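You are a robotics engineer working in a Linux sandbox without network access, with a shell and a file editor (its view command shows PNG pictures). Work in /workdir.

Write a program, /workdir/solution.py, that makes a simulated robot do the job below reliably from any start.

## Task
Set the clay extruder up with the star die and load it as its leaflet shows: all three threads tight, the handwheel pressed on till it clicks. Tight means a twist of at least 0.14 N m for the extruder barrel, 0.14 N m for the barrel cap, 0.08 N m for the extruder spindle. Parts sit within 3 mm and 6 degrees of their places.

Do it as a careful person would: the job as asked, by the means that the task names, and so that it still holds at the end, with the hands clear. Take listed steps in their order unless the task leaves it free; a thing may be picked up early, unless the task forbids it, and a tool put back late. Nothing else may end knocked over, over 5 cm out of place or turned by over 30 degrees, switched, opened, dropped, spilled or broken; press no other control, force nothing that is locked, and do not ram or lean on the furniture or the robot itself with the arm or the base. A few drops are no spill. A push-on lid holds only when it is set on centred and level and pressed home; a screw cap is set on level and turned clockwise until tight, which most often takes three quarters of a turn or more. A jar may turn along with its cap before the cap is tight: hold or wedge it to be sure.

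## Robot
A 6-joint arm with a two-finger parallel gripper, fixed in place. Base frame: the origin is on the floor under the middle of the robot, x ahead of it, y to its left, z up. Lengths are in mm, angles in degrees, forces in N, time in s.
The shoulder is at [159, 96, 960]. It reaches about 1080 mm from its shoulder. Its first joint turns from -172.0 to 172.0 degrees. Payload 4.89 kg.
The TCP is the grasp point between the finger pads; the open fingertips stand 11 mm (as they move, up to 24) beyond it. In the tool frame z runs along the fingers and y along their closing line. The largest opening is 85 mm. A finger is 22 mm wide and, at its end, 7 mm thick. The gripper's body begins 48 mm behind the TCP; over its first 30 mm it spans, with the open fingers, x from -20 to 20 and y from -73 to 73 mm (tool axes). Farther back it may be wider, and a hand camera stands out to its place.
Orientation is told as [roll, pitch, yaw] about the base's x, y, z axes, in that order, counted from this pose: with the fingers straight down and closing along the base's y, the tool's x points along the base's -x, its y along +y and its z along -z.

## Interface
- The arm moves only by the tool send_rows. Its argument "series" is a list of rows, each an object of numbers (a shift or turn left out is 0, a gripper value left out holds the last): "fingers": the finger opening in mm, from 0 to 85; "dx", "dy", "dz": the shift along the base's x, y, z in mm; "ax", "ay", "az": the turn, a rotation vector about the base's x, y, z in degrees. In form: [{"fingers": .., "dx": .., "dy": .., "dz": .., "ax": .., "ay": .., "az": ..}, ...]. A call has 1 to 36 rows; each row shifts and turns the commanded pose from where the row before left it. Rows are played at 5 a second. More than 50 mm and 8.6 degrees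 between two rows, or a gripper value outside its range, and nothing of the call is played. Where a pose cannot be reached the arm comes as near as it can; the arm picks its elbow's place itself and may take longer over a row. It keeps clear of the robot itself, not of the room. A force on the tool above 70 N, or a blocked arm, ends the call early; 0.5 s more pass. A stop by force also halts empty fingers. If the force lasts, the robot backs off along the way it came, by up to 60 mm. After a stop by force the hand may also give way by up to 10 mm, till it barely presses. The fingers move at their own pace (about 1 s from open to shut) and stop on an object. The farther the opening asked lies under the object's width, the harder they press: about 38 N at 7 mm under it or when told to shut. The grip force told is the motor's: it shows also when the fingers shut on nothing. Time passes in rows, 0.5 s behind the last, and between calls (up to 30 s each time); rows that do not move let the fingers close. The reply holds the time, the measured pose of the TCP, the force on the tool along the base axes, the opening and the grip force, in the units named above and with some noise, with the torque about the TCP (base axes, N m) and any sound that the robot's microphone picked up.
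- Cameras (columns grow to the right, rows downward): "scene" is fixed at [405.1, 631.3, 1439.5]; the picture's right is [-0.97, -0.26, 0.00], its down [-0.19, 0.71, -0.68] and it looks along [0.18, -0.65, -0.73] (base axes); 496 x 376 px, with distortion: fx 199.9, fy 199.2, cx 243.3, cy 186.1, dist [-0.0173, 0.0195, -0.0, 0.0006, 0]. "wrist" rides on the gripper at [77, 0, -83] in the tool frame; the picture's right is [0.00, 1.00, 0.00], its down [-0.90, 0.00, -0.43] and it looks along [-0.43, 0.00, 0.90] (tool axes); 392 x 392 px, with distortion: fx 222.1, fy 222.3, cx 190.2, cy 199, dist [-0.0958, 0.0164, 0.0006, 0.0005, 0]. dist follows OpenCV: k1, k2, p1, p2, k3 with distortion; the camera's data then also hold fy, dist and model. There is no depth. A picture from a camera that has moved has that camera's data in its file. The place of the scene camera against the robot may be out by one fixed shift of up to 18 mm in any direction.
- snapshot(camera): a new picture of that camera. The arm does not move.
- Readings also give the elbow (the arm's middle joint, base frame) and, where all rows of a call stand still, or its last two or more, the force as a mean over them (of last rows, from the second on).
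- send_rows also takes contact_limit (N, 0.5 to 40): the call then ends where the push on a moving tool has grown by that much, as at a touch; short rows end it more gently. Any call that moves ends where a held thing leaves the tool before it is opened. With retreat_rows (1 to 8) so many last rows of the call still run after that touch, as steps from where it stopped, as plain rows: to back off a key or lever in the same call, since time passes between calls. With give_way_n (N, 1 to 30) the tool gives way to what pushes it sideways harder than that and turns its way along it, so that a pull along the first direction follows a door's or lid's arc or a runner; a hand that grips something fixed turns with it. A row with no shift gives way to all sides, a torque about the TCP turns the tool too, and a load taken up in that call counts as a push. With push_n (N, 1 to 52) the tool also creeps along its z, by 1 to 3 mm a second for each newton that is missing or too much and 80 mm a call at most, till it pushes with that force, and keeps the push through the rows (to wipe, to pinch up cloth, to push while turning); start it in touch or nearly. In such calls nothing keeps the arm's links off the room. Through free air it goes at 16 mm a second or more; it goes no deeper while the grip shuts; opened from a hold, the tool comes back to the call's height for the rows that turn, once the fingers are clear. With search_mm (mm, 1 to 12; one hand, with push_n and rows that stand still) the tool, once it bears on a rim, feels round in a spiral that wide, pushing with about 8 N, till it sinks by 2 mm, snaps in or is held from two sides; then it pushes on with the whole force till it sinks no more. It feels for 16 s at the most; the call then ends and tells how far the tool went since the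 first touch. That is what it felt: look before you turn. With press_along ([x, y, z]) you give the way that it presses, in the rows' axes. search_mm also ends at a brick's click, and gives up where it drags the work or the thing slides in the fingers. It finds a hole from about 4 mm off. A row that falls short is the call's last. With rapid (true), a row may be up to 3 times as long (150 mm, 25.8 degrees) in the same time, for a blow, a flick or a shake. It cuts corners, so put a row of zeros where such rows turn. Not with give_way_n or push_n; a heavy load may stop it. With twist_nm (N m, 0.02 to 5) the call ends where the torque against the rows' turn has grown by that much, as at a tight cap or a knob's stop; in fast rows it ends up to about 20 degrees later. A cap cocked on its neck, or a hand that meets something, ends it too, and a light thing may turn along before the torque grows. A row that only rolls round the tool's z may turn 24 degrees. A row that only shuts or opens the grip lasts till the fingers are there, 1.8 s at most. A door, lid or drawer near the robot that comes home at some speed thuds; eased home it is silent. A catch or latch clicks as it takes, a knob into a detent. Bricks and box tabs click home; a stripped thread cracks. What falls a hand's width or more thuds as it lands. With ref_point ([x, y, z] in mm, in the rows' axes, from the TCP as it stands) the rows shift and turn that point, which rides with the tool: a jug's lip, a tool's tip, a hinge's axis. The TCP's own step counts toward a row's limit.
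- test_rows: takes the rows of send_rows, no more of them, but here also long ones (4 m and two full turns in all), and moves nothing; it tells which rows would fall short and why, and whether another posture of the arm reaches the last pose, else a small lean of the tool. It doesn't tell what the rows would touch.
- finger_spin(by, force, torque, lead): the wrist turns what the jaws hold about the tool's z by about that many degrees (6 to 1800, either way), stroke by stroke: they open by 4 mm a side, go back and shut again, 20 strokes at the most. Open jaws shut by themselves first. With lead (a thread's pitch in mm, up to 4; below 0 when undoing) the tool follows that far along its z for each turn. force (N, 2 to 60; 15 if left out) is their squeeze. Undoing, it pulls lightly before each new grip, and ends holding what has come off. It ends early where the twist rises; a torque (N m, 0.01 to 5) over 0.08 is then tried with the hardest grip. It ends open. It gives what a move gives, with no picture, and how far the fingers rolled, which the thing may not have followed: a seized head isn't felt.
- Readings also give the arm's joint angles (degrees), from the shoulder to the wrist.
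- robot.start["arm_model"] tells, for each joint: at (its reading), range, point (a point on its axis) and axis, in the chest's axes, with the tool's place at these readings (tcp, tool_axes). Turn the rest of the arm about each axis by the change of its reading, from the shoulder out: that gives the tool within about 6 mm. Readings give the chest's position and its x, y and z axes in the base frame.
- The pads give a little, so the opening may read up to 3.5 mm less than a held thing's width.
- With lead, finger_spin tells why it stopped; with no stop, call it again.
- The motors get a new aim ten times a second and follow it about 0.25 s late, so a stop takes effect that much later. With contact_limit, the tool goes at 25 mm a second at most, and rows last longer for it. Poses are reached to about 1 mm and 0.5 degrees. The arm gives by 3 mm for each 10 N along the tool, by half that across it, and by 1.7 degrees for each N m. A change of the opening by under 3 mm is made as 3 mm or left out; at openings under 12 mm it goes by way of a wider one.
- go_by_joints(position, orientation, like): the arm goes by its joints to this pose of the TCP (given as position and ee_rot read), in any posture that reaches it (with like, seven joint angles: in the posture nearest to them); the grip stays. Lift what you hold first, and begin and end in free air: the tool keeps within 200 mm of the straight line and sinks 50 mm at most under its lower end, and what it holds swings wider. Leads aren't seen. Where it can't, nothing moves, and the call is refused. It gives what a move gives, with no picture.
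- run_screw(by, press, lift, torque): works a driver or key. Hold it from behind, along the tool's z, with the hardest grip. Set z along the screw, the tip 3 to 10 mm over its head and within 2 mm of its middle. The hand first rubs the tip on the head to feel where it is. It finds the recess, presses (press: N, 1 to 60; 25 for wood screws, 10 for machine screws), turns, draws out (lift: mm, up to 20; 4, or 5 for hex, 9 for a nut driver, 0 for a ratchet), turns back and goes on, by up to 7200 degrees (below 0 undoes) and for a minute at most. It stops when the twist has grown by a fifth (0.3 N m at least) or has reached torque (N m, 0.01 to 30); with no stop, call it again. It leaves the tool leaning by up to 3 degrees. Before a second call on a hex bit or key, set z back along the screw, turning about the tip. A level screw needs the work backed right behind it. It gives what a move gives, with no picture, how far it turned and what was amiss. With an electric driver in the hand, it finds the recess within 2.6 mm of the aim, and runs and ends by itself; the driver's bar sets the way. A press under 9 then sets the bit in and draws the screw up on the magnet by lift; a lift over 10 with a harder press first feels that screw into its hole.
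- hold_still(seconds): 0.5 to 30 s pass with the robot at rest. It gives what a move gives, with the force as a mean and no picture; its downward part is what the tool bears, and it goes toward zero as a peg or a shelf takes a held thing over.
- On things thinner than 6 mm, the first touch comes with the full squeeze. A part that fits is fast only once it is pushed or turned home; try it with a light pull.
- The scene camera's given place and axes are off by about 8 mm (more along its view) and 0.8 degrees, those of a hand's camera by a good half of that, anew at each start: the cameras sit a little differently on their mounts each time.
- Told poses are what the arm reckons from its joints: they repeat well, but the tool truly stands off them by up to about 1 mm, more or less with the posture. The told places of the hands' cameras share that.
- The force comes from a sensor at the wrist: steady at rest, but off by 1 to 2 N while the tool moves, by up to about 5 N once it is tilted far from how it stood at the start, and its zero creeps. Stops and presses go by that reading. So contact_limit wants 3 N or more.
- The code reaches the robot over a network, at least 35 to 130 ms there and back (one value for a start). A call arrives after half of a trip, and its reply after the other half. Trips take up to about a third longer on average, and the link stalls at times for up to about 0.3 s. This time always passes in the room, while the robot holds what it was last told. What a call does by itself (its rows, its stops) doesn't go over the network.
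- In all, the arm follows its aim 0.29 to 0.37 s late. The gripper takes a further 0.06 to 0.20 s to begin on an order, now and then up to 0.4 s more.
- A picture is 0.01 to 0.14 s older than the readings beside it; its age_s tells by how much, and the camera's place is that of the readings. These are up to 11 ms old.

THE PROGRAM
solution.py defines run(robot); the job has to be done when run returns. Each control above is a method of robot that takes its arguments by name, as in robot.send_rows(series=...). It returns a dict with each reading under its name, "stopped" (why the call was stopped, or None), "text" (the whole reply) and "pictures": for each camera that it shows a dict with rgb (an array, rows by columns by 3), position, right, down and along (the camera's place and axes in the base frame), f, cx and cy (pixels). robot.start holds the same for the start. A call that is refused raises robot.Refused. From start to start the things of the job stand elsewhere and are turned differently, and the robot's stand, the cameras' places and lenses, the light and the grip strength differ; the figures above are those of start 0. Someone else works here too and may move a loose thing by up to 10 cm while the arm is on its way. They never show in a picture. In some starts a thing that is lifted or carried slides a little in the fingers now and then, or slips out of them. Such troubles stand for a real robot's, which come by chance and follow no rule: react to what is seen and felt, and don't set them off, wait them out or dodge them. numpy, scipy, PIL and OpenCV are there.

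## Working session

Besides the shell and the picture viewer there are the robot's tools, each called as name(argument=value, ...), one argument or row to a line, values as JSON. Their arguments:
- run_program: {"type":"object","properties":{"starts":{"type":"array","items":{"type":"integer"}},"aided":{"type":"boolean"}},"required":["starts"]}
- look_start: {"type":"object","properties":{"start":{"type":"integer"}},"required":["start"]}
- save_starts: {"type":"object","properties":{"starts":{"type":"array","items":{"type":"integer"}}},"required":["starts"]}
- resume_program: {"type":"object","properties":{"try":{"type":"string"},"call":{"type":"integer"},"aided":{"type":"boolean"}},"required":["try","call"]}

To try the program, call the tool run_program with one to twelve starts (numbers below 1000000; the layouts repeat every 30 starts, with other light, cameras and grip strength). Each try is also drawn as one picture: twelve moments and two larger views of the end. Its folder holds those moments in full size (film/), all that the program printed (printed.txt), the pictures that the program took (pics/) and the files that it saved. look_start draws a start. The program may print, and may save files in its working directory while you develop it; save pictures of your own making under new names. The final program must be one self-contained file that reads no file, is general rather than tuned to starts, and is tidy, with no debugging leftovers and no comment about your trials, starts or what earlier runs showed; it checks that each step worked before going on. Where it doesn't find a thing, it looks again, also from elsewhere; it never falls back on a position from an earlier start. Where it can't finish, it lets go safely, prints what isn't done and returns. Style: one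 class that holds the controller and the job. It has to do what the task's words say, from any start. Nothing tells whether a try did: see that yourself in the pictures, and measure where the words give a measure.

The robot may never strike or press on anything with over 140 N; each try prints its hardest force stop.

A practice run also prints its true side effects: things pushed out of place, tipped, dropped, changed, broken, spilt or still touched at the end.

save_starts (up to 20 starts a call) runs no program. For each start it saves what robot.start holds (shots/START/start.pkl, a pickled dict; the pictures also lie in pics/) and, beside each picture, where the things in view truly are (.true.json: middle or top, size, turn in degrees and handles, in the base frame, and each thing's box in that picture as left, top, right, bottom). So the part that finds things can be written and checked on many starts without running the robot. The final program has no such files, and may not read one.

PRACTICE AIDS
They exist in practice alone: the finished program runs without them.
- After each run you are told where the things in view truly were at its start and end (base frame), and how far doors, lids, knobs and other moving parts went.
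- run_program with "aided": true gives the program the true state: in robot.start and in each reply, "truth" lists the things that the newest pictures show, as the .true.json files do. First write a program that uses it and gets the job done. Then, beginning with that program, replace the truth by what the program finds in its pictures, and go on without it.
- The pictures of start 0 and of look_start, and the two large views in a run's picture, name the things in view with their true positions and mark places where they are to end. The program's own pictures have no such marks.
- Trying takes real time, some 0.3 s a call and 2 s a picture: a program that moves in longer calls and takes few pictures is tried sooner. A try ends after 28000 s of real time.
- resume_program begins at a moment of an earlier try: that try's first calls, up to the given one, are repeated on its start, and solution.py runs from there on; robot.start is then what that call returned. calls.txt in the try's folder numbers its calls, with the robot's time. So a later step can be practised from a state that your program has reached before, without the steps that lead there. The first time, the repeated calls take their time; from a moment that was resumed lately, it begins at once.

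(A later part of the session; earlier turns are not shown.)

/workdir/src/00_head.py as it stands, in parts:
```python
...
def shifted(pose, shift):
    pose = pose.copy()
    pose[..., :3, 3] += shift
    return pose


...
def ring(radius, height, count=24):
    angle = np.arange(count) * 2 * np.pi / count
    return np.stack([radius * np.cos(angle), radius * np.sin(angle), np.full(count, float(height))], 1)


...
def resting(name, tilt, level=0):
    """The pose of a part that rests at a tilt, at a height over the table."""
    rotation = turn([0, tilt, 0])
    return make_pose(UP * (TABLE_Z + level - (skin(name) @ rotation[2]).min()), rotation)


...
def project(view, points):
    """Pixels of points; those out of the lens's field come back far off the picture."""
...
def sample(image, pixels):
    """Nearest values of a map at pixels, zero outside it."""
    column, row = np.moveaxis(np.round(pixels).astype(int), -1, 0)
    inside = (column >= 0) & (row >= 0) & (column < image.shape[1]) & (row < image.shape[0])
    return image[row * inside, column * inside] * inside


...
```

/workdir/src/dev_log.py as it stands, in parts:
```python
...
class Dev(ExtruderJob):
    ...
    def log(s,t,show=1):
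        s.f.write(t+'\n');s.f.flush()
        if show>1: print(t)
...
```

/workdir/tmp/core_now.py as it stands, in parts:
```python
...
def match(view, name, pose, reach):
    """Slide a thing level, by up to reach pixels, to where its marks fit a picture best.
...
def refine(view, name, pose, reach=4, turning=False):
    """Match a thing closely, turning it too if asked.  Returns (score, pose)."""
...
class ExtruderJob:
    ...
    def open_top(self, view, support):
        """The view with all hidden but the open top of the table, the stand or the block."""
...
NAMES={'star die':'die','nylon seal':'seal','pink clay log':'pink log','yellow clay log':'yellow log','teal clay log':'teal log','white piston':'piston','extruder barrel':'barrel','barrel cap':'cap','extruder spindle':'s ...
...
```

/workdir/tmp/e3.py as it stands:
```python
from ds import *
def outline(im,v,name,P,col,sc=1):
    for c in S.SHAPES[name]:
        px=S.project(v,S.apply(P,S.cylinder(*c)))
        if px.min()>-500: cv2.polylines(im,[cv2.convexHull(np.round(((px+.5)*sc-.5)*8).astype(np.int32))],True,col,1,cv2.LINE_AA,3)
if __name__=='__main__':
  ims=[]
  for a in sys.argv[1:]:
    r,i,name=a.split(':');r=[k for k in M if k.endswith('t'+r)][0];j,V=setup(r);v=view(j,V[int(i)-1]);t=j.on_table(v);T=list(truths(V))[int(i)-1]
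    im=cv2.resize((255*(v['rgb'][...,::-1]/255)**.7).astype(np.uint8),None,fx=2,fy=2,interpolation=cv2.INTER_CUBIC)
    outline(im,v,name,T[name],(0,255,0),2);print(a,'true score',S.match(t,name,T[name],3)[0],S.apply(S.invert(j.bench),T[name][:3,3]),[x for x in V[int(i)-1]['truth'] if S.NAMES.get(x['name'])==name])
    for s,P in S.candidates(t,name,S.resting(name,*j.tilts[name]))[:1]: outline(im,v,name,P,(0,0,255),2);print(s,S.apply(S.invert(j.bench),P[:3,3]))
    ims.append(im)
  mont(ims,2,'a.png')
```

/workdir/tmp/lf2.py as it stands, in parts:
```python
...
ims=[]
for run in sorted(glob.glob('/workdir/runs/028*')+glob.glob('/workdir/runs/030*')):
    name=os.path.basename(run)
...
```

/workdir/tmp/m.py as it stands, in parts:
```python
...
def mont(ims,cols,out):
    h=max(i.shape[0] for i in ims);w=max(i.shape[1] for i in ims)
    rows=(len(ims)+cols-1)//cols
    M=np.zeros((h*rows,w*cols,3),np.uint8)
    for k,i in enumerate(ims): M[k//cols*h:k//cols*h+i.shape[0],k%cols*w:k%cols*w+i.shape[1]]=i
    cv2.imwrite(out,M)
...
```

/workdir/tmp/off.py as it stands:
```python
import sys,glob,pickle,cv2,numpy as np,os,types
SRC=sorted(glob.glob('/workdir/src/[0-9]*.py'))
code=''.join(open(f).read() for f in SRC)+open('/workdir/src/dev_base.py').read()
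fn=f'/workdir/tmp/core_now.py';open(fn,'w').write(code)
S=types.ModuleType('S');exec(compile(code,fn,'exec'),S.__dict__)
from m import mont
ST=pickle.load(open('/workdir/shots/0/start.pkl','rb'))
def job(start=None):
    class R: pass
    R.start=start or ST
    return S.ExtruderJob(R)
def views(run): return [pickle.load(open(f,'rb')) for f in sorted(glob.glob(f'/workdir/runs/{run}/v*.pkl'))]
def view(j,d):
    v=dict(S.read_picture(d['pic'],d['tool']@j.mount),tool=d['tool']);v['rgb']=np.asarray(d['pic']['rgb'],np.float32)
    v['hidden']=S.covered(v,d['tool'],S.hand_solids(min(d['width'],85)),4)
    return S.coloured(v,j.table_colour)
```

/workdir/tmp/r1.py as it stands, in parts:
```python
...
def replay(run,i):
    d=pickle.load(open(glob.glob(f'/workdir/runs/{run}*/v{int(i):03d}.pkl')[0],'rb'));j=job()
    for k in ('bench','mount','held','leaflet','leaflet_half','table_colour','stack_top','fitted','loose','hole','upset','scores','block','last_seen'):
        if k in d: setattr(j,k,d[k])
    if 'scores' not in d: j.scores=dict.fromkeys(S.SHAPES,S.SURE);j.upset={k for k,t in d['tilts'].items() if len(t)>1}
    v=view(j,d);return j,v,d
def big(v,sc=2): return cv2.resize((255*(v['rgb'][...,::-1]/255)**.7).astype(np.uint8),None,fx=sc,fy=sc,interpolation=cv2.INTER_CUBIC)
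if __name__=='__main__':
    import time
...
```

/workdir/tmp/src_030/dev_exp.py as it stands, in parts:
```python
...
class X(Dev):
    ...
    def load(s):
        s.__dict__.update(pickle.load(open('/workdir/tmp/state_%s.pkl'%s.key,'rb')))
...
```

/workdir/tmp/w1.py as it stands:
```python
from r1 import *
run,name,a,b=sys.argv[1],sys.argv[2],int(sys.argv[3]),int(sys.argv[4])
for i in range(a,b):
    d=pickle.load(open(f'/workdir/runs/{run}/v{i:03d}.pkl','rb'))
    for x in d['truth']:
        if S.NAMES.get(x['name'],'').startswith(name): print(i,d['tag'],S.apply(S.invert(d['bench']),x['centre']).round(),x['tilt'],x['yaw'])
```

```bash
cd /workdir/tmp; export OMP_NUM_THREADS=1; python w1.py 032_start117 die 13 30 | head -30; sed -n '/hover die/,/located seal at \[152/p' ../runs/032_start117/log.txt | grep -v notice | cut -c1-200;  python r1.py 1.2 3 032_start117:16 032_start117:17 032_start117:18 032_start117:22 032_start117:23 032_start117:29
```

```text
13 locate die [-135.   39.    6.] 0 -82.0
14 pick die [-135.   39.    6.] 0 -82.0
15 lifted die [-135.   38.   51.] 0 -82.0
16 hover die [-1. -1. 68.] 0 -50.0
17 locate seal [203. 134.  28.] 4 -63.0
18 locate seal [146. 116. 179.] 20 -6.0
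19 locate seal [184. 158.  28.] 4 -64.0
20 locate seal [131.  53.  95.] 21 117.0
21 locate seal [182.  89. 102.] 30 -139.0
22 locate seal [142. 121. 102.] 31 -19.0
23 pick seal [155.  83.  15.] 0 -97.0
24 locate seal [153.  84.   6.] 0 -64.0
25 locate seal [153.  84.   6.] 0 -64.0
26 locate seal [153.  84.   6.] 0 -64.0
27 locate seal [153.  84.   6.] 0 -64.0
28 locate seal [153.  84.   6.] 0 -64.0
29 pick seal [153.  84.   6.] 0 -64.0
  view 16 #42 hover die
 hover die err[ 1.  -0.   0.2] ang0 dtilt0
   #43 t103 {'contact_limit': 4, 'n': 5} p[-0.6 -0.6 85.3] F[0.1, -0.4, 0.9] Tz0.0 w39.6 
   #44 t104 hold_still{'seconds': 0.5} p[-0.6 -0.6 85.3] F[0.4, -0.4, 0.5] Tz0.01 w39.6 
 forced drop die
   #45 t106 {'n': 1, 'fingers': 18.0} p[-1.9  0.  87.2] F[-5.2, 3.4, 5.4] Tz-0.01 w22.3 
!! #45 die the die slipped out of the fingers
   #46 t109 {'n': 8} p[ -0.4  -0.7 137.7] F[0.0, -0.4, -0.6] Tz-0.01 w22.3 
== fit_next die #46 t109 real 156
   #47 t110 {'n': 5} p[ -0.4   0.2 122.8] F[0.2, -0.1, 0.1] Tz0.0 w22.3 
   #48 t112 {'n': 1, 'fingers': 12.0} p[ -0.4   0.1 122.5] F[0.1, 0.0, 0.2] Tz0.01 w22.3 
   #49 t120 {'contact_limit': 4, 'n': 36} p[-0.9  0.4 89.9] F[0.2, 0.5, 0.9] Tz0.01 w22.3 stopped in row 36: the force on the tool changed by as much as was asked; the commanded pose now lies on the r
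   #50 t121 {'push_n': 6, 'n': 4} p[-0.8  0.5 90. ] F[-3.5, 2.0, 5.6] Tz0.01 w22.3 
 feel 65.7 0.10
   #51 t123 {'n': 6} p[ -0.1   0.3 120.9] F[0.0, -0.3, -0.6] Tz-0.01 w22.3 
== fit_next seal #51 t123 real 169
   #52 t127 {'n': 15} p[201.6 135.2  54.9] F[0.4, -0.5, -0.3] Tz0.0 w22.3 
  view 17 #53 locate seal
 located seal at [171.  70.   4.] err[ 0.6 -1.8  0.5] ang0 dtilt0 tilt 0 score 0.60
 nudge seal
   #54 t132 {'n': 1, 'fingers': 0.0} p[201.6 135.2  54.9] F[0.2, -0.3, -0.1] Tz0.0 w22.3 
   #55 t136 {'n': 17} p[162.2  78.5  55. ] F[0.3, -1.9, 0.1] Tz0.0 w22.3 
   #56 t140 {'contact_limit': 3, 'n': 27} p[162.4  78.5  43.9] F[0.8, -1.4, 1.0] Tz-0.03 w22.3 stopped in row 13: the force on the tool changed by as much as was asked; the commanded pose now lies on 
   #57 t144 {'push_n': 4, 'press_along': [0, 0, -1], 'n': 16} p[143.   99.2  41.8] F[-0.3, -2.3, 4.1] Tz-0.02 w22.3 
   #58 t145 {'n': 4} p[142.8  99.3  57.9] F[0.4, -1.7, -0.3] Tz-0.01 w22.3 
   #59 t148 {'n': 9} p[140.  123.  203.7] F[0.5, -1.2, -0.4] Tz-0.02 w22.3 
  view 18 #60 locate seal
   #61 t154 {'n': 14} p[182.6 159.1  55.1] F[0.2, -0.7, 0.1] Tz0.01 w22.3 
  view 19 #62 locate seal
   #63 t166 {'n': 33} p[138.   59.  120.5] F[0.4, 0.1, -0.5] Tz0.01 w22.3 
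  view 20 #64 locate seal
   #65 t171 {'n': 22} p[170.8  94.3 125.3] F[0.9, -1.7, -0.2] Tz0.02 w22.3 
  view 21 #66 locate seal
   #67 t177 {'n': 25} p[143.6 107.7 126. ] F[0.3, 0.0, -0.3] Tz-0.01 w22.3 
  view 22 #68 locate seal
 located seal at [152.  94.   4.] err[ 0.  -0.2  0.5] ang0 dtilt0 tilt 0 score 0.60
```

View /workdir/tmp/a.png

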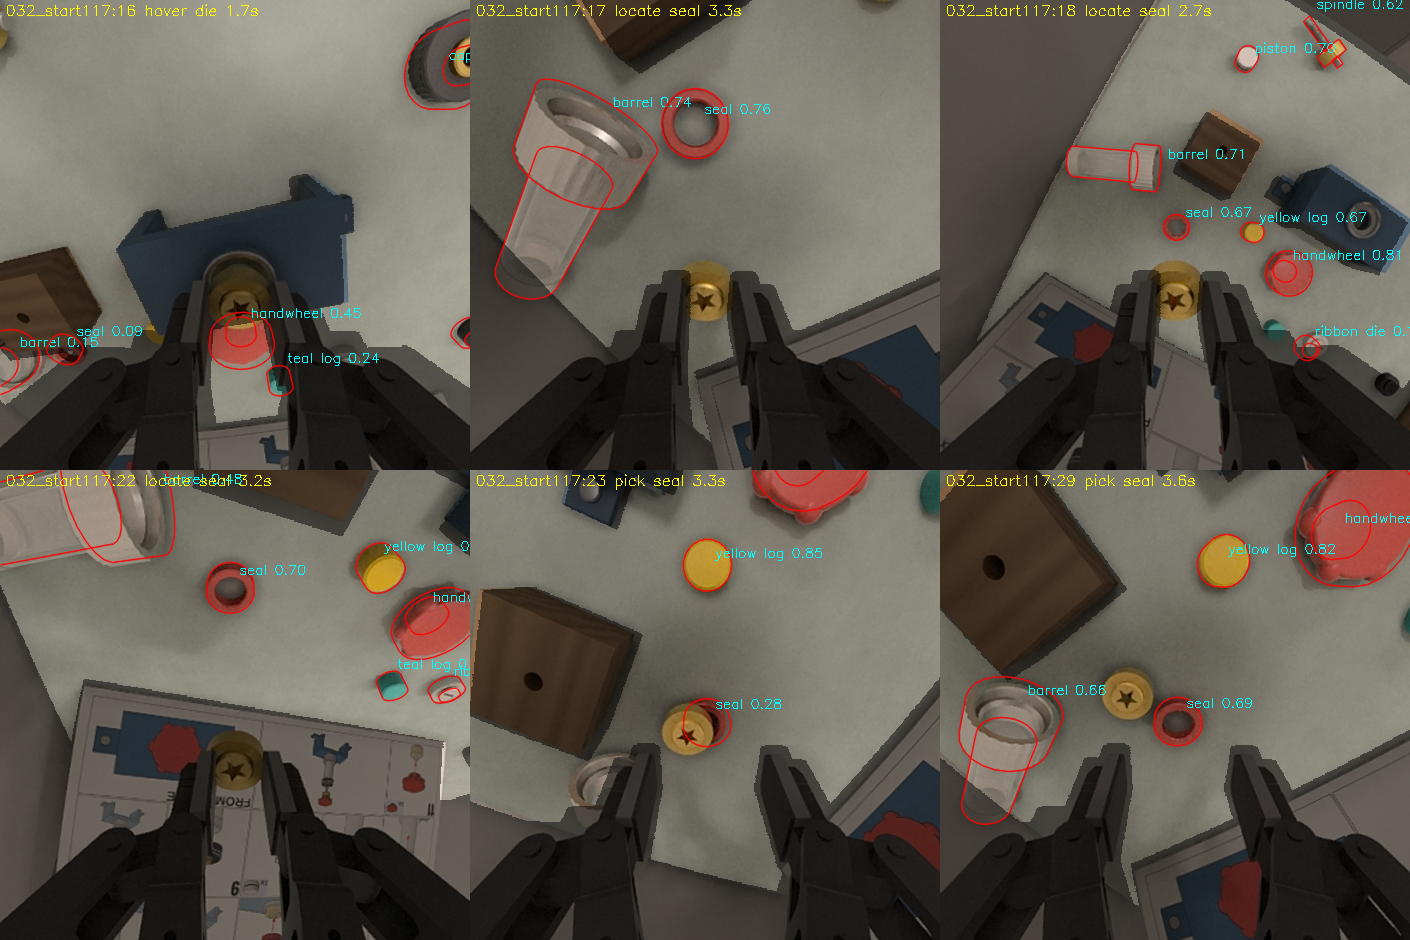

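```bash
cd /workdir; awk '/located die at \[ 46/{f=1} f{print} /located die at \[ 38/{exit}' runs/032_start93/log.txt | grep -v notice | cut -c1-170; cd tmp; export OMP_NUM_THREADS=1; python w1.py 032_start93 die 28 52 | head -30
```

```text
 located die at [ 46. 121.  14.] err[ 0.1 -0.4  0. ] ang89 dtilt-0 tilt 90 score 0.60
   #100 t275 {'n': 29} p[65.4 89.9 59.1] F[0.7, 0.4, -1.9] Tz0.11 w41.3 
   #101 t276 {'n': 1, 'fingers': 48.0} p[65.4 90.  59.1] F[0.5, 0.7, -2.6] Tz0.07 w48.5 
  view 35 #102 pick die
   #103 t281 {'n': 5} p[ 56.5 104.4  43.1] F[0.4, -0.3, -1.8] Tz0.09 w48.5 
   #104 t282 {'n': 3} p[ 57.4 103.1  43. ] F[0.2, 0.0, -2.2] Tz0.07 w48.5 
   #105 t284 {'n': 3} p[ 56.3 103.5  41.9] F[0.4, -0.1, -2.5] Tz0.09 w48.5 
   #106 t286 {'contact_limit': 6, 'n': 11} p[ 48.1 116.6  27.4] F[0.6, 0.2, -2.0] Tz0.11 w48.5 
   #107 t289 {'n': 1, 'fingers': 18.0} p[ 48.2 116.5  27.5] F[0.5, 0.4, -1.9] Tz0.08 w27.1 
 grip die (28, 7, 3) lean 45 in [-1.42  0.   17.61] w 27.1
   #108 t292 {'contact_limit': 15, 'n': 10} p[64.7 89.1 59.1] F[0.5, 0.7, -3.2] Tz0.06 w27.1 
  view 36 #109 lifted die
 lifted die err[-0.  -0.4  0.6] ang89 dtilt0
   #110 t297 {'n': 22} p[ 32.9 115.7  52.9] F[0.0, 0.0, -0.9] Tz0.0 w27.1 
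   #111 t299 {'n': 4} p[ 32.9 115.7  38.2] F[-0.2, -0.4, -0.5] Tz0.0 w27.1 
  view 37 #112 hover die
 hover die err[0.9 0.1 1.3] ang44 dtilt-0
   #113 t302 {'contact_limit': 4, 'n': 13} p[ 32.6 115.7  27. ] F[-0.3, -0.1, -0.5] Tz0.0 w27.1 
   #114 t304 {'n': 1, 'fingers': 41.1} p[ 32.6 115.7  27. ] F[-0.5, -0.4, 0.0] Tz0.0 w41.3 
   #115 t306 {'n': 6} p[ 32.6 115.6  66.8] F[-0.6, -0.2, -0.7] Tz-0.02 w41.3 
   #116 t308 {'n': 9} p[101.7 180.5  43.4] F[0.0, -0.2, -0.5] Tz0.0 w41.3 
  view 38 #117 locate die
   #118 t318 {'n': 31} p[ 11.5  72.6 109.6] F[0.2, -1.0, -0.4] Tz-0.05 w41.3 
  view 39 #119 locate die
   #120 t323 {'n': 23} p[ 51.7 114.4 121.5] F[-0.9, -0.7, 0.0] Tz0.02 w41.3 
  view 40 #121 locate die
   #122 t329 {'n': 25} p[ 29.8 151.3 117. ] F[0.3, 0.3, -1.9] Tz0.02 w41.3 
  view 41 #123 locate die
 located die at [ 38. 119.   6.] err[ 0.4 -0.2  0.5] ang180 dtilt180 tilt 180 score 0.60
28 pick die [ 94. 106.   6.] 0 19.0
29 lifted die [ 63. 126.  32.] 0 19.0
30 hover die [ 40. 118.  27.] 90 -15.0
31 locate die [ 46. 121.  14.] 90 -15.0
32 locate die [ 46. 121.  14.] 90 -15.0
33 locate die [ 46. 121.  14.] 90 -15.0
34 locate die [ 46. 121.  14.] 90 -15.0
35 pick die [ 46. 121.  14.] 90 -15.0
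36 lifted die [62. 94. 45.] 90 -15.0
37 hover die [ 39. 119.  25.] 36 65.0
38 locate die [ 37. 118.   6.] 0 63.0
39 locate die [ 37. 118.   6.] 0 63.0
40 locate die [ 37. 118.   6.] 0 63.0
41 locate die [ 37. 118.   6.] 0 63.0
42 pick die [ 37. 118.   6.] 0 63.0
43 lifted die [  4. 133.  32.] 0 63.0
44 hover die [ 41. 120.  27.] 90 30.0
45 locate die [ 40. 120.  14.] 90 30.0
46 locate die [ 40. 120.  14.] 90 30.0
47 locate die [ 40. 120.  14.] 90 30.0
48 locate die [ 40. 120.  14.] 90 30.0
49 pick die [ 40. 120.  14.] 90 30.0
50 lifted die [ 39. 120.  58.] 90 30.0
51 hover die [ 39. 140.  26.] 45 45.0
```

```bash
cd /workdir; cat > tmp/lo.py <<'E'
import glob,re,sys,collections
C=collections.Counter()
for f in sorted(sum((glob.glob(f'/workdir/runs/{p}*/log.txt') for p in sys.argv[1:]),[])):
    L=open(f).read().split('\n');up=False;view=0
    for l in L:
        if l.startswith('  view'): view=l.split()[1]
        if 'slipped' in l: up=True
        m=re.match(r' located (.*?) at .*err\[(.*)\] ang(\d+) dtilt(\S+) tilt (\d+)',l)
        if m:
            t=int(m[5]);tt=t-int(m[4])
            if up: C[m[1],'true',round(tt/10)*10,'seen',round(t/10)*10]+=1
            if abs(int(m[4]))>15 and '93' not in f or m[1]=='die' and up: print(f.split('/')[-2],view,l)
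            up=False
for k in sorted(C): print(k,C[k])
E
python tmp/lo.py 028 030 031 032
```

```text
028_start71 21  located die at [  9. -73.   6.] err[-0.6  0.2  0.5] ang0 dtilt0 tilt 0 score 0.60
032_start105 64  located pink log at [ 40. 120.   8.] err[ 1.2 -0.3 -0. ] ang180 dtilt-180 tilt 0 score 0.60
032_start105 83  located yellow log at [-137.   68.    8.] err[ 0.4 -0.1  0. ] ang180 dtilt-180 tilt 0 score 0.60
032_start107 22  located die at [ -83. -105.    6.] err[0.3 0.7 0.5] ang0 dtilt0 tilt 180 score 0.60
032_start110 20  located die at [-25. -20.  56.] err[-1.3 -0.  -2.5] ang166 dtilt166 tilt 180 score 0.52
032_start110 27  located die at [-140. -181.    6.] err[0.2 0.4 0.5] ang0 dtilt0 tilt 180 score 0.60
032_start110 129  located yellow log at [-18. -93.   8.] err[-0.3  0.1 -0. ] ang180 dtilt-180 tilt 0 score 0.60
032_start110 147  located teal log at [-127.  231.   11.] err[ 0.2 -0.3 -2.4] ang139 dtilt-38 tilt 90 score 0.60
032_start110 153  located teal log at [-119.  232.    8.] err[-0.4 -0.6  0. ] ang180 dtilt-180 tilt 0 score 0.60
032_start110 160  located teal log at [-160.   41.    8.] err[ 0.2  0.1 -0. ] ang180 dtilt-180 tilt 0 score 0.60
032_start110 186  located piston at [-160.   42.    7.] err[0.3 0.5 0. ] ang180 dtilt-180 tilt 0 score 0.60
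032_start112 19  located die at [ -88. -160.    6.] err[-0.9 -0.2  0.5] ang0 dtilt0 tilt 0 score 0.60
032_start90 20  located die at [-39. -78.   6.] err[-0.3  0.3  0.5] ang0 dtilt0 tilt 0 score 0.60
032_start90 97  located teal log at [-68.  85.   8.] err[-0.6 -0.4 -0. ] ang180 dtilt-180 tilt 0 score 0.60
032_start93 20  located die at [118.  56.   6.] err[1.1 0.4 0.5] ang180 dtilt180 tilt 180 score 0.60
032_start93 27  located die at [ 94. 105.   6.] err[ 0.4 -0.6  0.5] ang180 dtilt180 tilt 180 score 0.60
032_start93 240  located die at [ 35. 117.   6.] err[-0.  -0.5  0.5] ang180 dtilt180 tilt 180 score 0.60
032_start96 38  located pink log at [  93. -132.    8.] err[-0.1 -0.2  0. ] ang180 dtilt-180 tilt 0 score 0.60
032_start99 20  located die at [-130.  133.   14.] err[-0.4  0.2  0. ] ang90 dtilt-0 tilt 90 score 0.60
('barrel', 'true', 0, 'seen', 0) 4
('barrel', 'true', 100, 'seen', 100) 10
('cap', 'true', 0, 'seen', 0) 6
('cap', 'true', 180, 'seen', 180) 3
('die', 'true', 0, 'seen', 0) 3
('die', 'true', 0, 'seen', 180) 3
('die', 'true', 10, 'seen', 180) 1
('die', 'true', 90, 'seen', 90) 1
('die', 'true', 180, 'seen', 180) 2
('handwheel', 'true', 0, 'seen', 0) 5
('handwheel', 'true', 180, 'seen', 180) 2
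('pink log', 'true', 0, 'seen', 0) 3
('pink log', 'true', 90, 'seen', 90) 2
('pink log', 'true', 180, 'seen', 0) 1
('piston', 'true', 0, 'seen', 0) 5
('piston', 'true', 90, 'seen', 90) 1
('seal', 'true', 0, 'seen', 0) 10
('spindle', 'true', 0, 'seen', 0) 2
('spindle', 'true', 80, 'seen', 80) 2
('spindle', 'true', 90, 'seen', 90) 4
('teal log', 'true', 0, 'seen', 0) 5
('teal log', 'true', 130, 'seen', 90) 1
('teal log', 'true', 180, 'seen', 0) 1
('yellow log', 'true', 0, 'seen', 0) 1
('yellow log', 'true', 90, 'seen', 90) 2
('yellow log', 'true', 180, 'seen', 0) 1
```

```bash
cd /workdir/tmp; export OMP_NUM_THREADS=1; cat > cr.py <<'E'
from r1 import *
def crop(run,i,name,half=22,size=220,draw=None):
    j,v,d=replay(run,i)
    t=[t for t in d['truth'] if S.NAMES.get(t['name'])==name]
    if not t: return np.zeros((size,size,3),np.uint8)
    c=np.array(t[0]['centre']);p=S.project(v,c);r=half*222/np.linalg.norm(c-v['pose'][:3,3]);k=size/2/r
    im=cv2.warpAffine((255*(v['rgb'][...,::-1]/255)**.8).astype(np.uint8),np.array([[k,0,size/2-k*p[0]],[0,k,size/2-k*p[1]]]),(size,size),flags=cv2.INTER_CUBIC)
    cv2.putText(im,f"{run[-8:]}:{i} t{t[0]['tilt']}",(3,12),0,.4,(0,255,255),1);return im
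if __name__=='__main__':
    ims=[]
    for a in sys.argv[1:]:
        run,i,k,name=a.split(':')
        ims+=[crop(run,x,name) for x in range(int(i),int(k)+1)]
    mont(ims,5,'a.png')
E
python cr.py 032_start93:17:21:die 032_start107:19:23:die 032_start110:24:28:die 032_start112:16:20:die 032_start110:183:187:piston 031_start69:51:55:piston
```

```text
(no output)
```

View /workdir/tmp/a.png

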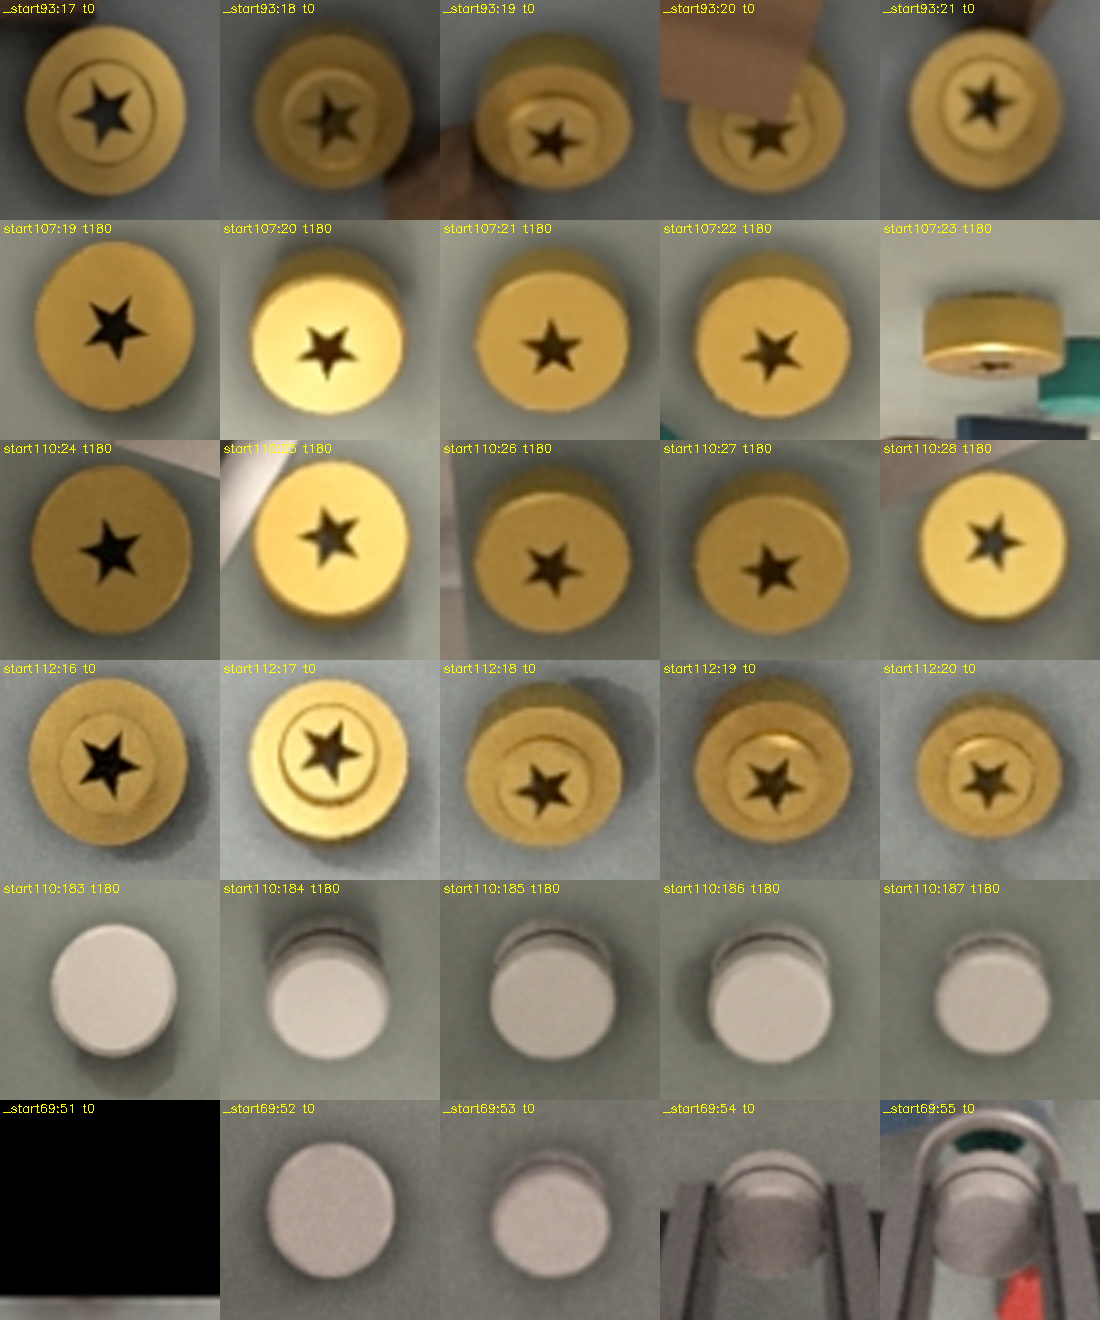

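```bash
cd /workdir/tmp; export OMP_NUM_THREADS=1; cat > bo.py <<'E'
from r1 import *
import collections
R=collections.defaultdict(list)
for run in sorted(glob.glob('/workdir/runs/032*')+glob.glob('/workdir/runs/028*')+glob.glob('/workdir/runs/03[01]*')):
    name=os.path.basename(run)
    for f in sorted(glob.glob(run+'/v0*.pkl'))[:60]:
        d=pickle.load(open(f,'rb'))
        if d['tag']!='locate die': continue
        t=[t for t in d['truth'] if S.NAMES.get(t['name'])=='die']
        if not t or t[0]['tilt'] not in(0,180): continue
        j,v,d=replay(name,f[-7:-4]);c=np.array(t[0]['centre'])
        dist=np.linalg.norm(c-v['pose'][:3,3])
        if dist>200 or c[2]>750: continue
        out=[]
        for tilt in (0,180):
            P=S.shifted(S.resting('die',tilt),c*[1,1,0]);sc,P=S.refine(j.open_top(v,S.TABLE),'die',P,6)
            spot=np.r_[P[:2,3],740+11.5]
            e=np.linalg.norm(v['maps']['edge'],axis=2)/1.7
            lap=np.abs(cv2.Laplacian(cv2.GaussianBlur(v['light'],(0,0),0.6),-1))
            p=S.project(v,spot+np.vstack([S.ring(r,0,36) for r in(8.5,9.2,10)]))
            out+=[sc,S.sample(e,p).mean(),np.median(S.sample(lap,p))*100]
        R[t[0]['tilt']].append(out)
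        if '032' in name and name[-2:]!='93' or len(R[0])<0: print(name,f[-7:-4],t[0]['tilt'],round(dist),np.round(out,2))
for k,a in R.items(): a=np.array(a);print(k,len(a),'\n',np.percentile(a,[0,10,50,90,100],axis=0).round(2))
E
python bo.py
```

```text
032_start102 013 0 127 [0.77 0.71 2.79 0.8  0.7  2.84]
032_start105 013 0 127 [0.77 0.94 5.77 0.81 0.94 5.87]
032_start107 013 0 127 [0.78 0.84 1.97 0.81 0.84 1.97]
032_start107 019 180 127 [0.76 0.1  0.41 0.8  0.1  0.39]
032_start107 020 180 169 [0.69 0.39 0.18 0.7  0.42 0.22]
032_start107 021 180 170 [0.76 0.21 0.42 0.78 0.01 0.33]
032_start107 022 180 169 [0.75 0.18 0.45 0.77 0.02 0.35]
032_start107 033 0 127 [0.78 0.71 3.15 0.81 0.71 3.17]
032_start107 034 0 169 [ 0.57  0.93 10.59  0.58  0.93  8.44]
032_start107 035 0 169 [0.75 0.89 5.16 0.76 0.9  4.77]
032_start107 036 0 169 [0.76 0.83 4.05 0.76 0.83 5.02]
032_start110 013 0 128 [ 0.76  0.92 10.56  0.79  0.93 10.69]
032_start110 024 180 127 [0.7  0.03 0.83 0.75 0.03 0.81]
032_start110 025 180 169 [0.74 0.01 0.33 0.75 0.   0.27]
032_start110 026 180 169 [0.71 0.22 0.75 0.74 0.04 0.6 ]
032_start110 027 180 169 [0.76 0.14 0.81 0.77 0.01 0.79]
032_start110 038 0 126 [0.78 0.73 3.15 0.82 0.72 3.24]
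032_start110 039 0 169 [0.67 0.7  9.08 0.68 0.78 8.03]
032_start110 040 0 170 [0.75 0.84 5.33 0.77 0.84 4.63]
032_start110 041 0 170 [0.76 0.72 3.94 0.77 0.76 4.65]
032_start112 013 0 127 [0.77 0.56 2.1  0.8  0.55 2.13]
032_start112 016 0 127 [0.76 0.64 2.11 0.8  0.64 2.11]
032_start112 017 0 168 [ 0.75  0.87 11.07  0.76  0.92  8.21]
032_start112 018 0 169 [0.77 0.82 3.65 0.78 0.82 3.38]
032_start112 019 0 169 [0.75 0.73 4.88 0.77 0.74 4.47]
032_start114 013 0 127 [0.74 0.86 8.18 0.79 0.86 8.29]
032_start114 018 0 127 [0.73 0.9  7.22 0.76 0.93 8.09]
032_start114 019 0 169 [0.77 0.68 6.45 0.79 0.68 5.92]
032_start114 020 0 169 [0.78 0.71 2.7  0.79 0.65 4.02]
032_start114 021 0 169 [0.78 0.55 3.72 0.79 0.45 3.2 ]
032_start117 013 0 128 [0.75 0.75 3.73 0.78 0.76 3.3 ]
032_start90 013 0 127 [0.76 0.76 3.39 0.8  0.74 3.39]
032_start90 017 0 126 [0.73 0.91 9.62 0.78 0.91 9.62]
032_start90 018 0 169 [0.76 0.75 4.93 0.77 0.7  6.24]
032_start90 019 0 168 [0.74 0.83 3.82 0.76 0.86 4.24]
032_start90 020 0 167 [0.75 0.7  5.04 0.77 0.69 5.07]
032_start96 013 0 127 [0.75 0.77 2.65 0.78 0.77 2.82]
032_start97 013 0 127 [0.73 0.52 3.01 0.77 0.51 3.03]
032_start99 013 0 127 [0.76 0.88 8.84 0.8  0.9  9.16]
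032_start99 024 0 127 [0.77 0.67 3.71 0.8  0.68 3.49]
032_start99 025 0 169 [0.76 0.57 5.01 0.77 0.67 6.07]
032_start99 026 0 169 [0.76 0.74 4.42 0.77 0.69 4.41]
032_start99 027 0 170 [0.77 0.61 3.88 0.78 0.57 3.55]
0 105 
 [[ 0.44  0.48  1.8   0.45  0.45  1.8 ]
 [ 0.71  0.64  2.71  0.73  0.64  2.69]
 [ 0.76  0.83  4.46  0.78  0.81  4.6 ]
 [ 0.78  0.94 10.76  0.81  0.94 10.45]
 [ 0.79  0.98 18.25  0.82  0.99 17.7 ]]
180 8 
 [[0.69 0.01 0.18 0.7  0.   0.22]
 [0.69 0.02 0.28 0.73 0.   0.25]
 [0.75 0.16 0.43 0.76 0.02 0.37]
 [0.76 0.27 0.82 0.78 0.2  0.79]
 [0.76 0.39 0.83 0.8  0.42 0.81]]
```

```bash
cd /workdir; awk '/hover piston/{f=1} f{print}' runs/032_start112/log.txt | grep -v notice | cut -c1-150 | head -52; cd tmp; export OMP_NUM_THREADS=1; python w1.py 032_start112 piston 80 120 | tail -5; echo; awk '/forced drop piston/{f=1} f{print} /fit_next cap/{if(f)exit}' ../runs/032_start102/log.txt | grep  "feel\|!!\|grip\|set in\|fingers" | cut -c1-130 | head -40
```

```text
   #267 t679 {'n': 1, 'fingers': 12.0} p[ -0.1  -0.4 179. ] F[0.1, -0.1, 0.4] Tz0.02 w12.5 
!! #267 piston the piston slipped out of the fingers
   #270 t684 {'n': 1, 'fingers': 12.0} p[  0.4   0.4 196.4] F[0.0, 0.3, 0.7] Tz0.02 w12.5 
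 feel 140 9.60
   #274 t694 {'n': 1, 'fingers': 46.0} p[  0.3   0.6 195. ] F[-0.6, -0.5, 0.6] Tz0.01 w46.4 
   #278 t703 {'n': 1, 'fingers': 12.0} p[ -0.2   0.1 167.8] F[-0.3, 0.4, 1.4] Tz0.02 w21.4 
 grip piston (22, 11, 7.5) lean 0 in [ 0.04 -0.   32.2 ] w 21.4
 set in piston foot 135.6
   #279 t705 {'n': 1, 'fingers': 35.4} p[ -0.2   0.1 167.8] F[-0.1, 0.4, 1.3] Tz0.0 w35.1 
   #282 t710 {'n': 1, 'fingers': 12.0} p[ -0.1   0.  183.1] F[-0.1, 0.2, 0.8] Tz0.02 w12.1 
 feel 140 9.60
!! #285 piston the piston does not sit right
   #288 t721 {'n': 1, 'fingers': 12.0} p[  0.1  -0.1 196.9] F[0.5, 0.3, 0.9] Tz0.01 w12.1 
 feel 140 9.30
   #292 t732 {'n': 1, 'fingers': 46.0} p[  0.3  -0.3 195.8] F[0.0, -0.6, 0.1] Tz-0.01 w46.0 
   #295 t741 {'n': 1, 'fingers': 12.0} p[ -0.9  -0.6 172.1] F[-6.0, -3.9, 12.8] Tz0.06 w12.5 
   #296 t744 {'n': 1, 'fingers': 38.0} p[ -1.2  -0.7 171.9] F[0.0, 0.1, 0.7] Tz-0.01 w37.8 
!! #296 piston the fingers did not close on the piston
   #299 t749 {'n': 1, 'fingers': 12.0} p[  0.3  -0.4 197.3] F[0.0, 0.3, 0.4] Tz0.01 w12.1 
 feel 140 9.80
   #303 t760 {'n': 1, 'fingers': 46.0} p[  0.2  -0.1 195.1] F[0.0, -0.2, 0.3] Tz0.0 w46.0 
   #306 t769 {'n': 1, 'fingers': 12.0} p[ -2.2   2.  173.9] F[-7.6, 3.3, 14.5] Tz0.05 w5.1 
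   #307 t770 {'n': 1, 'fingers': 38.0} p[ -0.9   2.1 172.6] F[0.2, -0.2, 0.4] Tz-0.01 w37.8 
!! #307 piston the fingers did not close on the piston
   #310 t776 {'n': 1, 'fingers': 12.0} p[ -0.3  -0.1 196.7] F[-0.1, -0.5, 0.4] Tz0.01 w12.1 
 feel 140 7.70
   #314 t787 {'n': 1, 'fingers': 46.0} p[ -0.1  -0.2 195.7] F[0.1, -0.4, 0.9] Tz-0.01 w46.0 
   #317 t796 {'n': 1, 'fingers': 12.0} p[ -1.2  -0.5 170.6] F[-4.8, -3.1, 11.8] Tz-0.13 w13.3 
   #318 t798 {'n': 1, 'fingers': 38.0} p[ -1.   -0.5 170.8] F[0.2, -0.4, 0.8] Tz0.0 w38.2 
!! #318 piston the fingers did not close on the piston
   #321 t804 {'n': 1, 'fingers': 12.0} p[ -0.2   0.  197.3] F[0.4, 0.0, 1.0] Tz-0.01 w12.5 
 feel 140 0.20Traceback (most recent call last):
  File "/workdir/tmp/w1.py", line 4, in <module>
    d=pickle.load(open(f'/workdir/runs/{run}/v{i:03d}.pkl','rb'))
                  ~~~~^^^^^^^^^^^^^^^^^^^^^^^^^^^^^^^^^^^^^^^^^^
FileNotFoundError: [Errno 2] No such file or directory: '/workdir/runs/032_start112/v080.pkl'
```

```bash
cd /workdir; awk '/!! #[0-9]* piston the piston slipped/{f=1} f{print}' runs/032_start112/log.txt | grep  "feel\|!!\|grip\|set in\|fingers\|contact" | cut -c1-130 | head -40; ls runs/032_start112/film runs/032_start102/film
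```

```text
!! #331 piston the piston slipped out of the fingers
   #334 t866 {'n': 1, 'fingers': 12.0} p[  0.2   0.2 196.4] F[0.7, 0.5, 0.7] Tz-0.02 w12.5 
   #335 t872 {'contact_limit': 4, 'n': 36} p[  0.4   0.1 173.1] F[0.3, 0.6, 1.2] Tz-0.01 w12.5 stopped in row 28: the force on the
 feel 140 9.10
   #338 t876 {'n': 1, 'fingers': 46.0} p[  0.3  -0.2 195.5] F[1.1, 0.8, 0.1] Tz-0.02 w46.3 
   #340 t883 {'contact_limit': 6, 'n': 14} p[  0.4   0.3 167.3] F[1.2, 0.2, 0.5] Tz-0.02 w46.3 
   #341 t885 {'n': 1, 'fingers': 12.0} p[ -0.6   1.8 170.3] F[-0.1, 3.6, 6.3] Tz0.01 w11.3 
   #342 t887 {'n': 1, 'fingers': 38.0} p[ -0.7   2.  170.7] F[1.1, 0.2, 0.1] Tz-0.01 w37.9 
!! #342 piston the fingers did not close on the piston
   #345 t892 {'n': 1, 'fingers': 12.0} p[ -0.1  -0.  196.5] F[0.7, 0.4, 0.1] Tz-0.02 w12.0 
   #346 t899 {'contact_limit': 4, 'n': 36} p[  0.4   1.1 171.9] F[0.9, 0.7, 0.5] Tz-0.03 w12.0 stopped in row 29: the force on the
 feel 140 6.40
   #349 t904 {'n': 1, 'fingers': 46.0} p[  0.2  -0.2 195.3] F[0.6, 0.4, 0.5] Tz-0.04 w46.1 
   #351 t910 {'contact_limit': 6, 'n': 15} p[  0.2  -0.1 164.8] F[1.1, 0.4, 0.6] Tz-0.02 w46.1 
   #352 t912 {'n': 1, 'fingers': 12.0} p[  1.1  -0.6 165.2] F[3.5, -1.2, 1.9] Tz-0.04 w22.3 
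 grip piston (22, 11, 7.5) lean -0 in [-0.02  0.   32.8 ] w 22.3
 set in piston foot 132.4
   #353 t913 {'n': 1, 'fingers': 36.3} p[  0.4  -0.1 164. ] F[1.0, 0.4, 0.5] Tz-0.03 w36.0 
   #356 t918 {'n': 1, 'fingers': 12.0} p[  0.4   0.1 182.4] F[0.5, 0.4, 0.2] Tz-0.03 w12.0 
   #357 t921 {'contact_limit': 4, 'n': 25} p[  0.1  -0.1 172.8] F[1.0, 0.1, 1.6] Tz0.0 w12.0 stopped in row 13: the force on the t
 feel 140 9.00
!! #359 piston the piston does not sit right
   #362 t930 {'n': 1, 'fingers': 12.0} p[ -0.5   0.5 197.4] F[1.2, -0.2, 0.2] Tz-0.01 w12.0 
   #363 t936 {'contact_limit': 4, 'n': 36} p[ -0.3   0.3 172.7] F[0.4, 0.6, 1.1] Tz-0.02 w12.0 stopped in row 28: the force on the
 feel 140 8.80
   #366 t940 {'n': 1, 'fingers': 46.0} p[ -0.4   0.2 195.1] F[1.1, 0.4, -0.1] Tz-0.04 w46.1 
   #368 t947 {'contact_limit': 6, 'n': 14} p[ -0.1   0.5 166.4] F[0.8, 0.4, 0.5] Tz0.0 w46.1 
   #369 t949 {'n': 1, 'fingers': 12.0} p[ -0.1   1.7 169.9] F[-0.8, 3.2, 7.9] Tz0.03 w11.3 
   #370 t951 {'n': 1, 'fingers': 38.0} p[ -0.1   2.8 171.4] F[0.7, 0.3, -0.3] Tz-0.01 w37.9 
!! #370 piston the fingers did not close on the piston
   #373 t957 {'n': 1, 'fingers': 12.0} p[ -0.7  -0.7 197.5] F[1.1, 0.4, 0.4] Tz0.0 w12.0 
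   #374 t963 {'contact_limit': 4, 'n': 36} p[ -0.2  -0.2 173.1] F[1.0, 0.5, 1.1] Tz-0.02 w12.0 stopped in row 28: the force on the
 feel 140 9.10
   #377 t968 {'n': 1, 'fingers': 46.0} p[ -0.6  -0.4 195.6] F[1.1, -0.1, -0.2] Tz-0.03 w46.1 
   #379 t974 {'contact_limit': 6, 'n': 14} p[  1.   -0.5 165.9] F[0.9, 0.2, 0.0] Tz-0.02 w46.1 
   #380 t977 {'n': 1, 'fingers': 12.0} p[ -0.9   1.4 169.7] F[-0.2, 0.9, 0.8] Tz-0.02 w12.5 stopped in row 1: the held thing left 
   #381 t978 {'n': 1, 'fingers': 38.0} p[ -0.9   1.4 169.7] F[0.7, 0.4, 0.0] Tz-0.01 w38.4 
!! #381 piston the fingers did not close on the piston
   #384 t984 {'n': 1, 'fingers': 12.0} p[  0.2  -0.1 196.6] F[0.9, 0.3, 0.3] Tz0.0 w12.5 
   #385 t990 {'contact_limit': 4, 'n': 36} p[ -0.7   0.7 171.2] F[0.4, 0.8, 0.1] Tz0.0 w12.5 stopped in row 29: the force on the t
runs/032_start102/film:
00_0s.png
01_37s.png
02_73s.png
03_110s.png
04_161s.png
05_213s.png
06_304s.png
07_384s.png
08_586s.png
09_811s.png
10_904s.png
11_1008s.png

runs/032_start112/film:
00_0s.png
01_26s.png
02_84s.png
03_118s.png
04_148s.png
05_219s.png
06_278s.png
07_410s.png
08_525s.png
09_742s.png
10_1020s.png
11_1083s.png
```

```bash
cd /workdir; for r in 032_start110 032_start96 032_start105 031_start83; do echo $r; grep -B1 -A6 "^ nudge" runs/$r/log.txt | grep "located\|nudge\|push_n\|contact" | cut -c1-140; done; grep -A12 "pink log could not" runs/032_start110/log.txt | grep -v "^   #\|view\|notice"
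```

```text
032_start110
 located pink log at [ 65. 233.  11.] err[-0.6 -0.7 -0.4] ang83 dtilt-0 tilt 90 score 0.57
 nudge pink log
   #303 t836 {'contact_limit': 3, 'n': 27} p[ 57.6 234.   45.6] F[-0.3, -0.5, -0.8] Tz0.06 w0.0 stopped in row 23: the force on the tool cha
   #304 t841 {'push_n': 4, 'press_along': [0, 0, -1], 'n': 17} p[ 57.8 207.2  39.3] F[-1.2, 0.9, 3.5] Tz0.05 w0.0 
 located pink log at [ 66. 228.  11.] err[-0.7 -0.7 -0.4] ang91 dtilt-0 tilt 90 score 0.60
 nudge pink log
   #318 t877 {'contact_limit': 3, 'n': 27} p[ 60.1 227.2  46. ] F[-0.1, -0.3, -0.5] Tz0.03 w0.0 stopped in row 23: the force on the tool cha
   #319 t881 {'push_n': 4, 'press_along': [0, 0, -1], 'n': 17} p[ 60.7 199.8  41.8] F[-0.8, 0.7, 4.0] Tz0.07 w0.0 
 located pink log at [ 66. 223.  11.] err[ 0.2 -0.4 -0.4] ang90 dtilt-0 tilt 90 score 0.60
 nudge pink log
   #333 t911 {'contact_limit': 3, 'n': 27} p[ 60.4 223.9  46.2] F[-0.4, -0.5, 0.1] Tz0.05 w0.0 stopped in row 22: the force on the tool chan
   #334 t915 {'push_n': 4, 'press_along': [0, 0, -1], 'n': 17} p[ 61.3 196.2  43.6] F[-0.7, 0.0, 3.5] Tz0.06 w0.0 
 located pink log at [ 66. 220.  11.] err[-0.4 -0.4 -0.4] ang92 dtilt-0 tilt 90 score 0.60
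 nudge pink log
   #348 t947 {'contact_limit': 3, 'n': 27} p[ 59.7 220.8  41.7] F[-1.0, -1.2, -0.6] Tz0.09 w0.0 stopped in row 25: the force on the tool cha
   #349 t951 {'push_n': 4, 'press_along': [0, 0, -1], 'n': 17} p[ 60.3 193.3  26. ] F[-0.4, -0.5, 3.8] Tz0.03 w0.0 
 located pink log at [-28. 234.  11.] err[-1.6 -0.7 -0.4] ang89 dtilt-0 tilt 90 score 0.60
 nudge pink log
   #365 t990 {'contact_limit': 3, 'n': 27} p[-28.  235.2  45.7] F[-0.4, -0.3, -0.7] Tz0.04 w0.0 stopped in row 23: the force on the tool cha
   #366 t994 {'push_n': 4, 'press_along': [0, 0, -1], 'n': 17} p[-28.2 207.7  41.9] F[-1.7, 1.2, 3.2] Tz0.03 w0.0 
 located pink log at [-27. 230.  11.] err[ 0.1 -0.  -0.4] ang89 dtilt-0 tilt 90 score 0.60
 nudge pink log
   #381 t1032 {'contact_limit': 3, 'n': 27} p[-26.  231.   46.8] F[-0.6, -0.9, -1.1] Tz0.04 w0.0 stopped in row 23: the force on the tool ch
   #382 t1037 {'push_n': 4, 'press_along': [0, 0, -1], 'n': 17} p[-27.  203.9  43.2] F[-1.5, 1.2, 4.2] Tz0.03 w0.0 
032_start96
 located yellow log at [ 265. -194.   11.] err[ 0.8  0.8 -0.4] ang101 dtilt1 tilt 90 score 0.45
 nudge yellow log
   #213 t592 {'contact_limit': 3, 'n': 27} p[ 260.7 -193.6   47.4] F[-0.3, -0.6, 0.8] Tz0.06 w0.0 stopped in row 20: the force on the tool c
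   #214 t596 {'push_n': 4, 'press_along': [0, 0, -1], 'n': 17} p[ 231.8 -193.8   34.6] F[-0.5, 1.3, 6.5] Tz0.04 w0.0 
 located yellow log at [ 261. -195.   11.] err[-0.1  0.9  0.6] ang100 dtilt-0 tilt 90 score 0.45
 nudge yellow log
   #229 t640 {'contact_limit': 3, 'n': 27} p[ 255.8 -194.9   47.6] F[-0.6, -0.6, 0.8] Tz0.08 w0.0 stopped in row 19: the force on the tool c
   #230 t644 {'push_n': 4, 'press_along': [0, 0, -1], 'n': 17} p[ 228.2 -195.1   35.2] F[-1.1, -0.9, 4.1] Tz0.09 w0.0 
032_start105
 located handwheel at [ 234. -133.   10.] err[ 0.5 -0.8  0.5] ang0 dtilt0 tilt 0 score 0.60
 nudge handwheel
   #672 t1788 {'contact_limit': 3, 'n': 27} p[ 228.  -132.7   47.3] F[1.9, -0.7, 0.3] Tz-0.04 w0.0 stopped in row 21: the force on the tool 
   #673 t1792 {'push_n': 4, 'press_along': [0, 0, -1], 'n': 17} p[ 199.9 -132.7   43.6] F[1.8, -1.0, 2.5] Tz-0.05 w0.0 
031_start83
 located seal at [ 236. -124.    4.] err[ 0.2 -0.1  0.5] ang0 dtilt0 tilt 0 score 0.60
 nudge seal
   #56 t142 {'contact_limit': 3, 'n': 27} p[ 229.4 -124.1   35.6] F[0.6, -0.3, 1.4] Tz0.0 w0.0 stopped in row 21: the force on the tool chan
   #57 t147 {'push_n': 4, 'press_along': [0, 0, -1], 'n': 17} p[ 202.3 -124.3   30.4] F[1.0, -0.6, 5.1] Tz-0.01 w0.0 
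!! #383 pink log the pink log could not be taken from above
== fit_next pink log #384 t1041 real 1170
```

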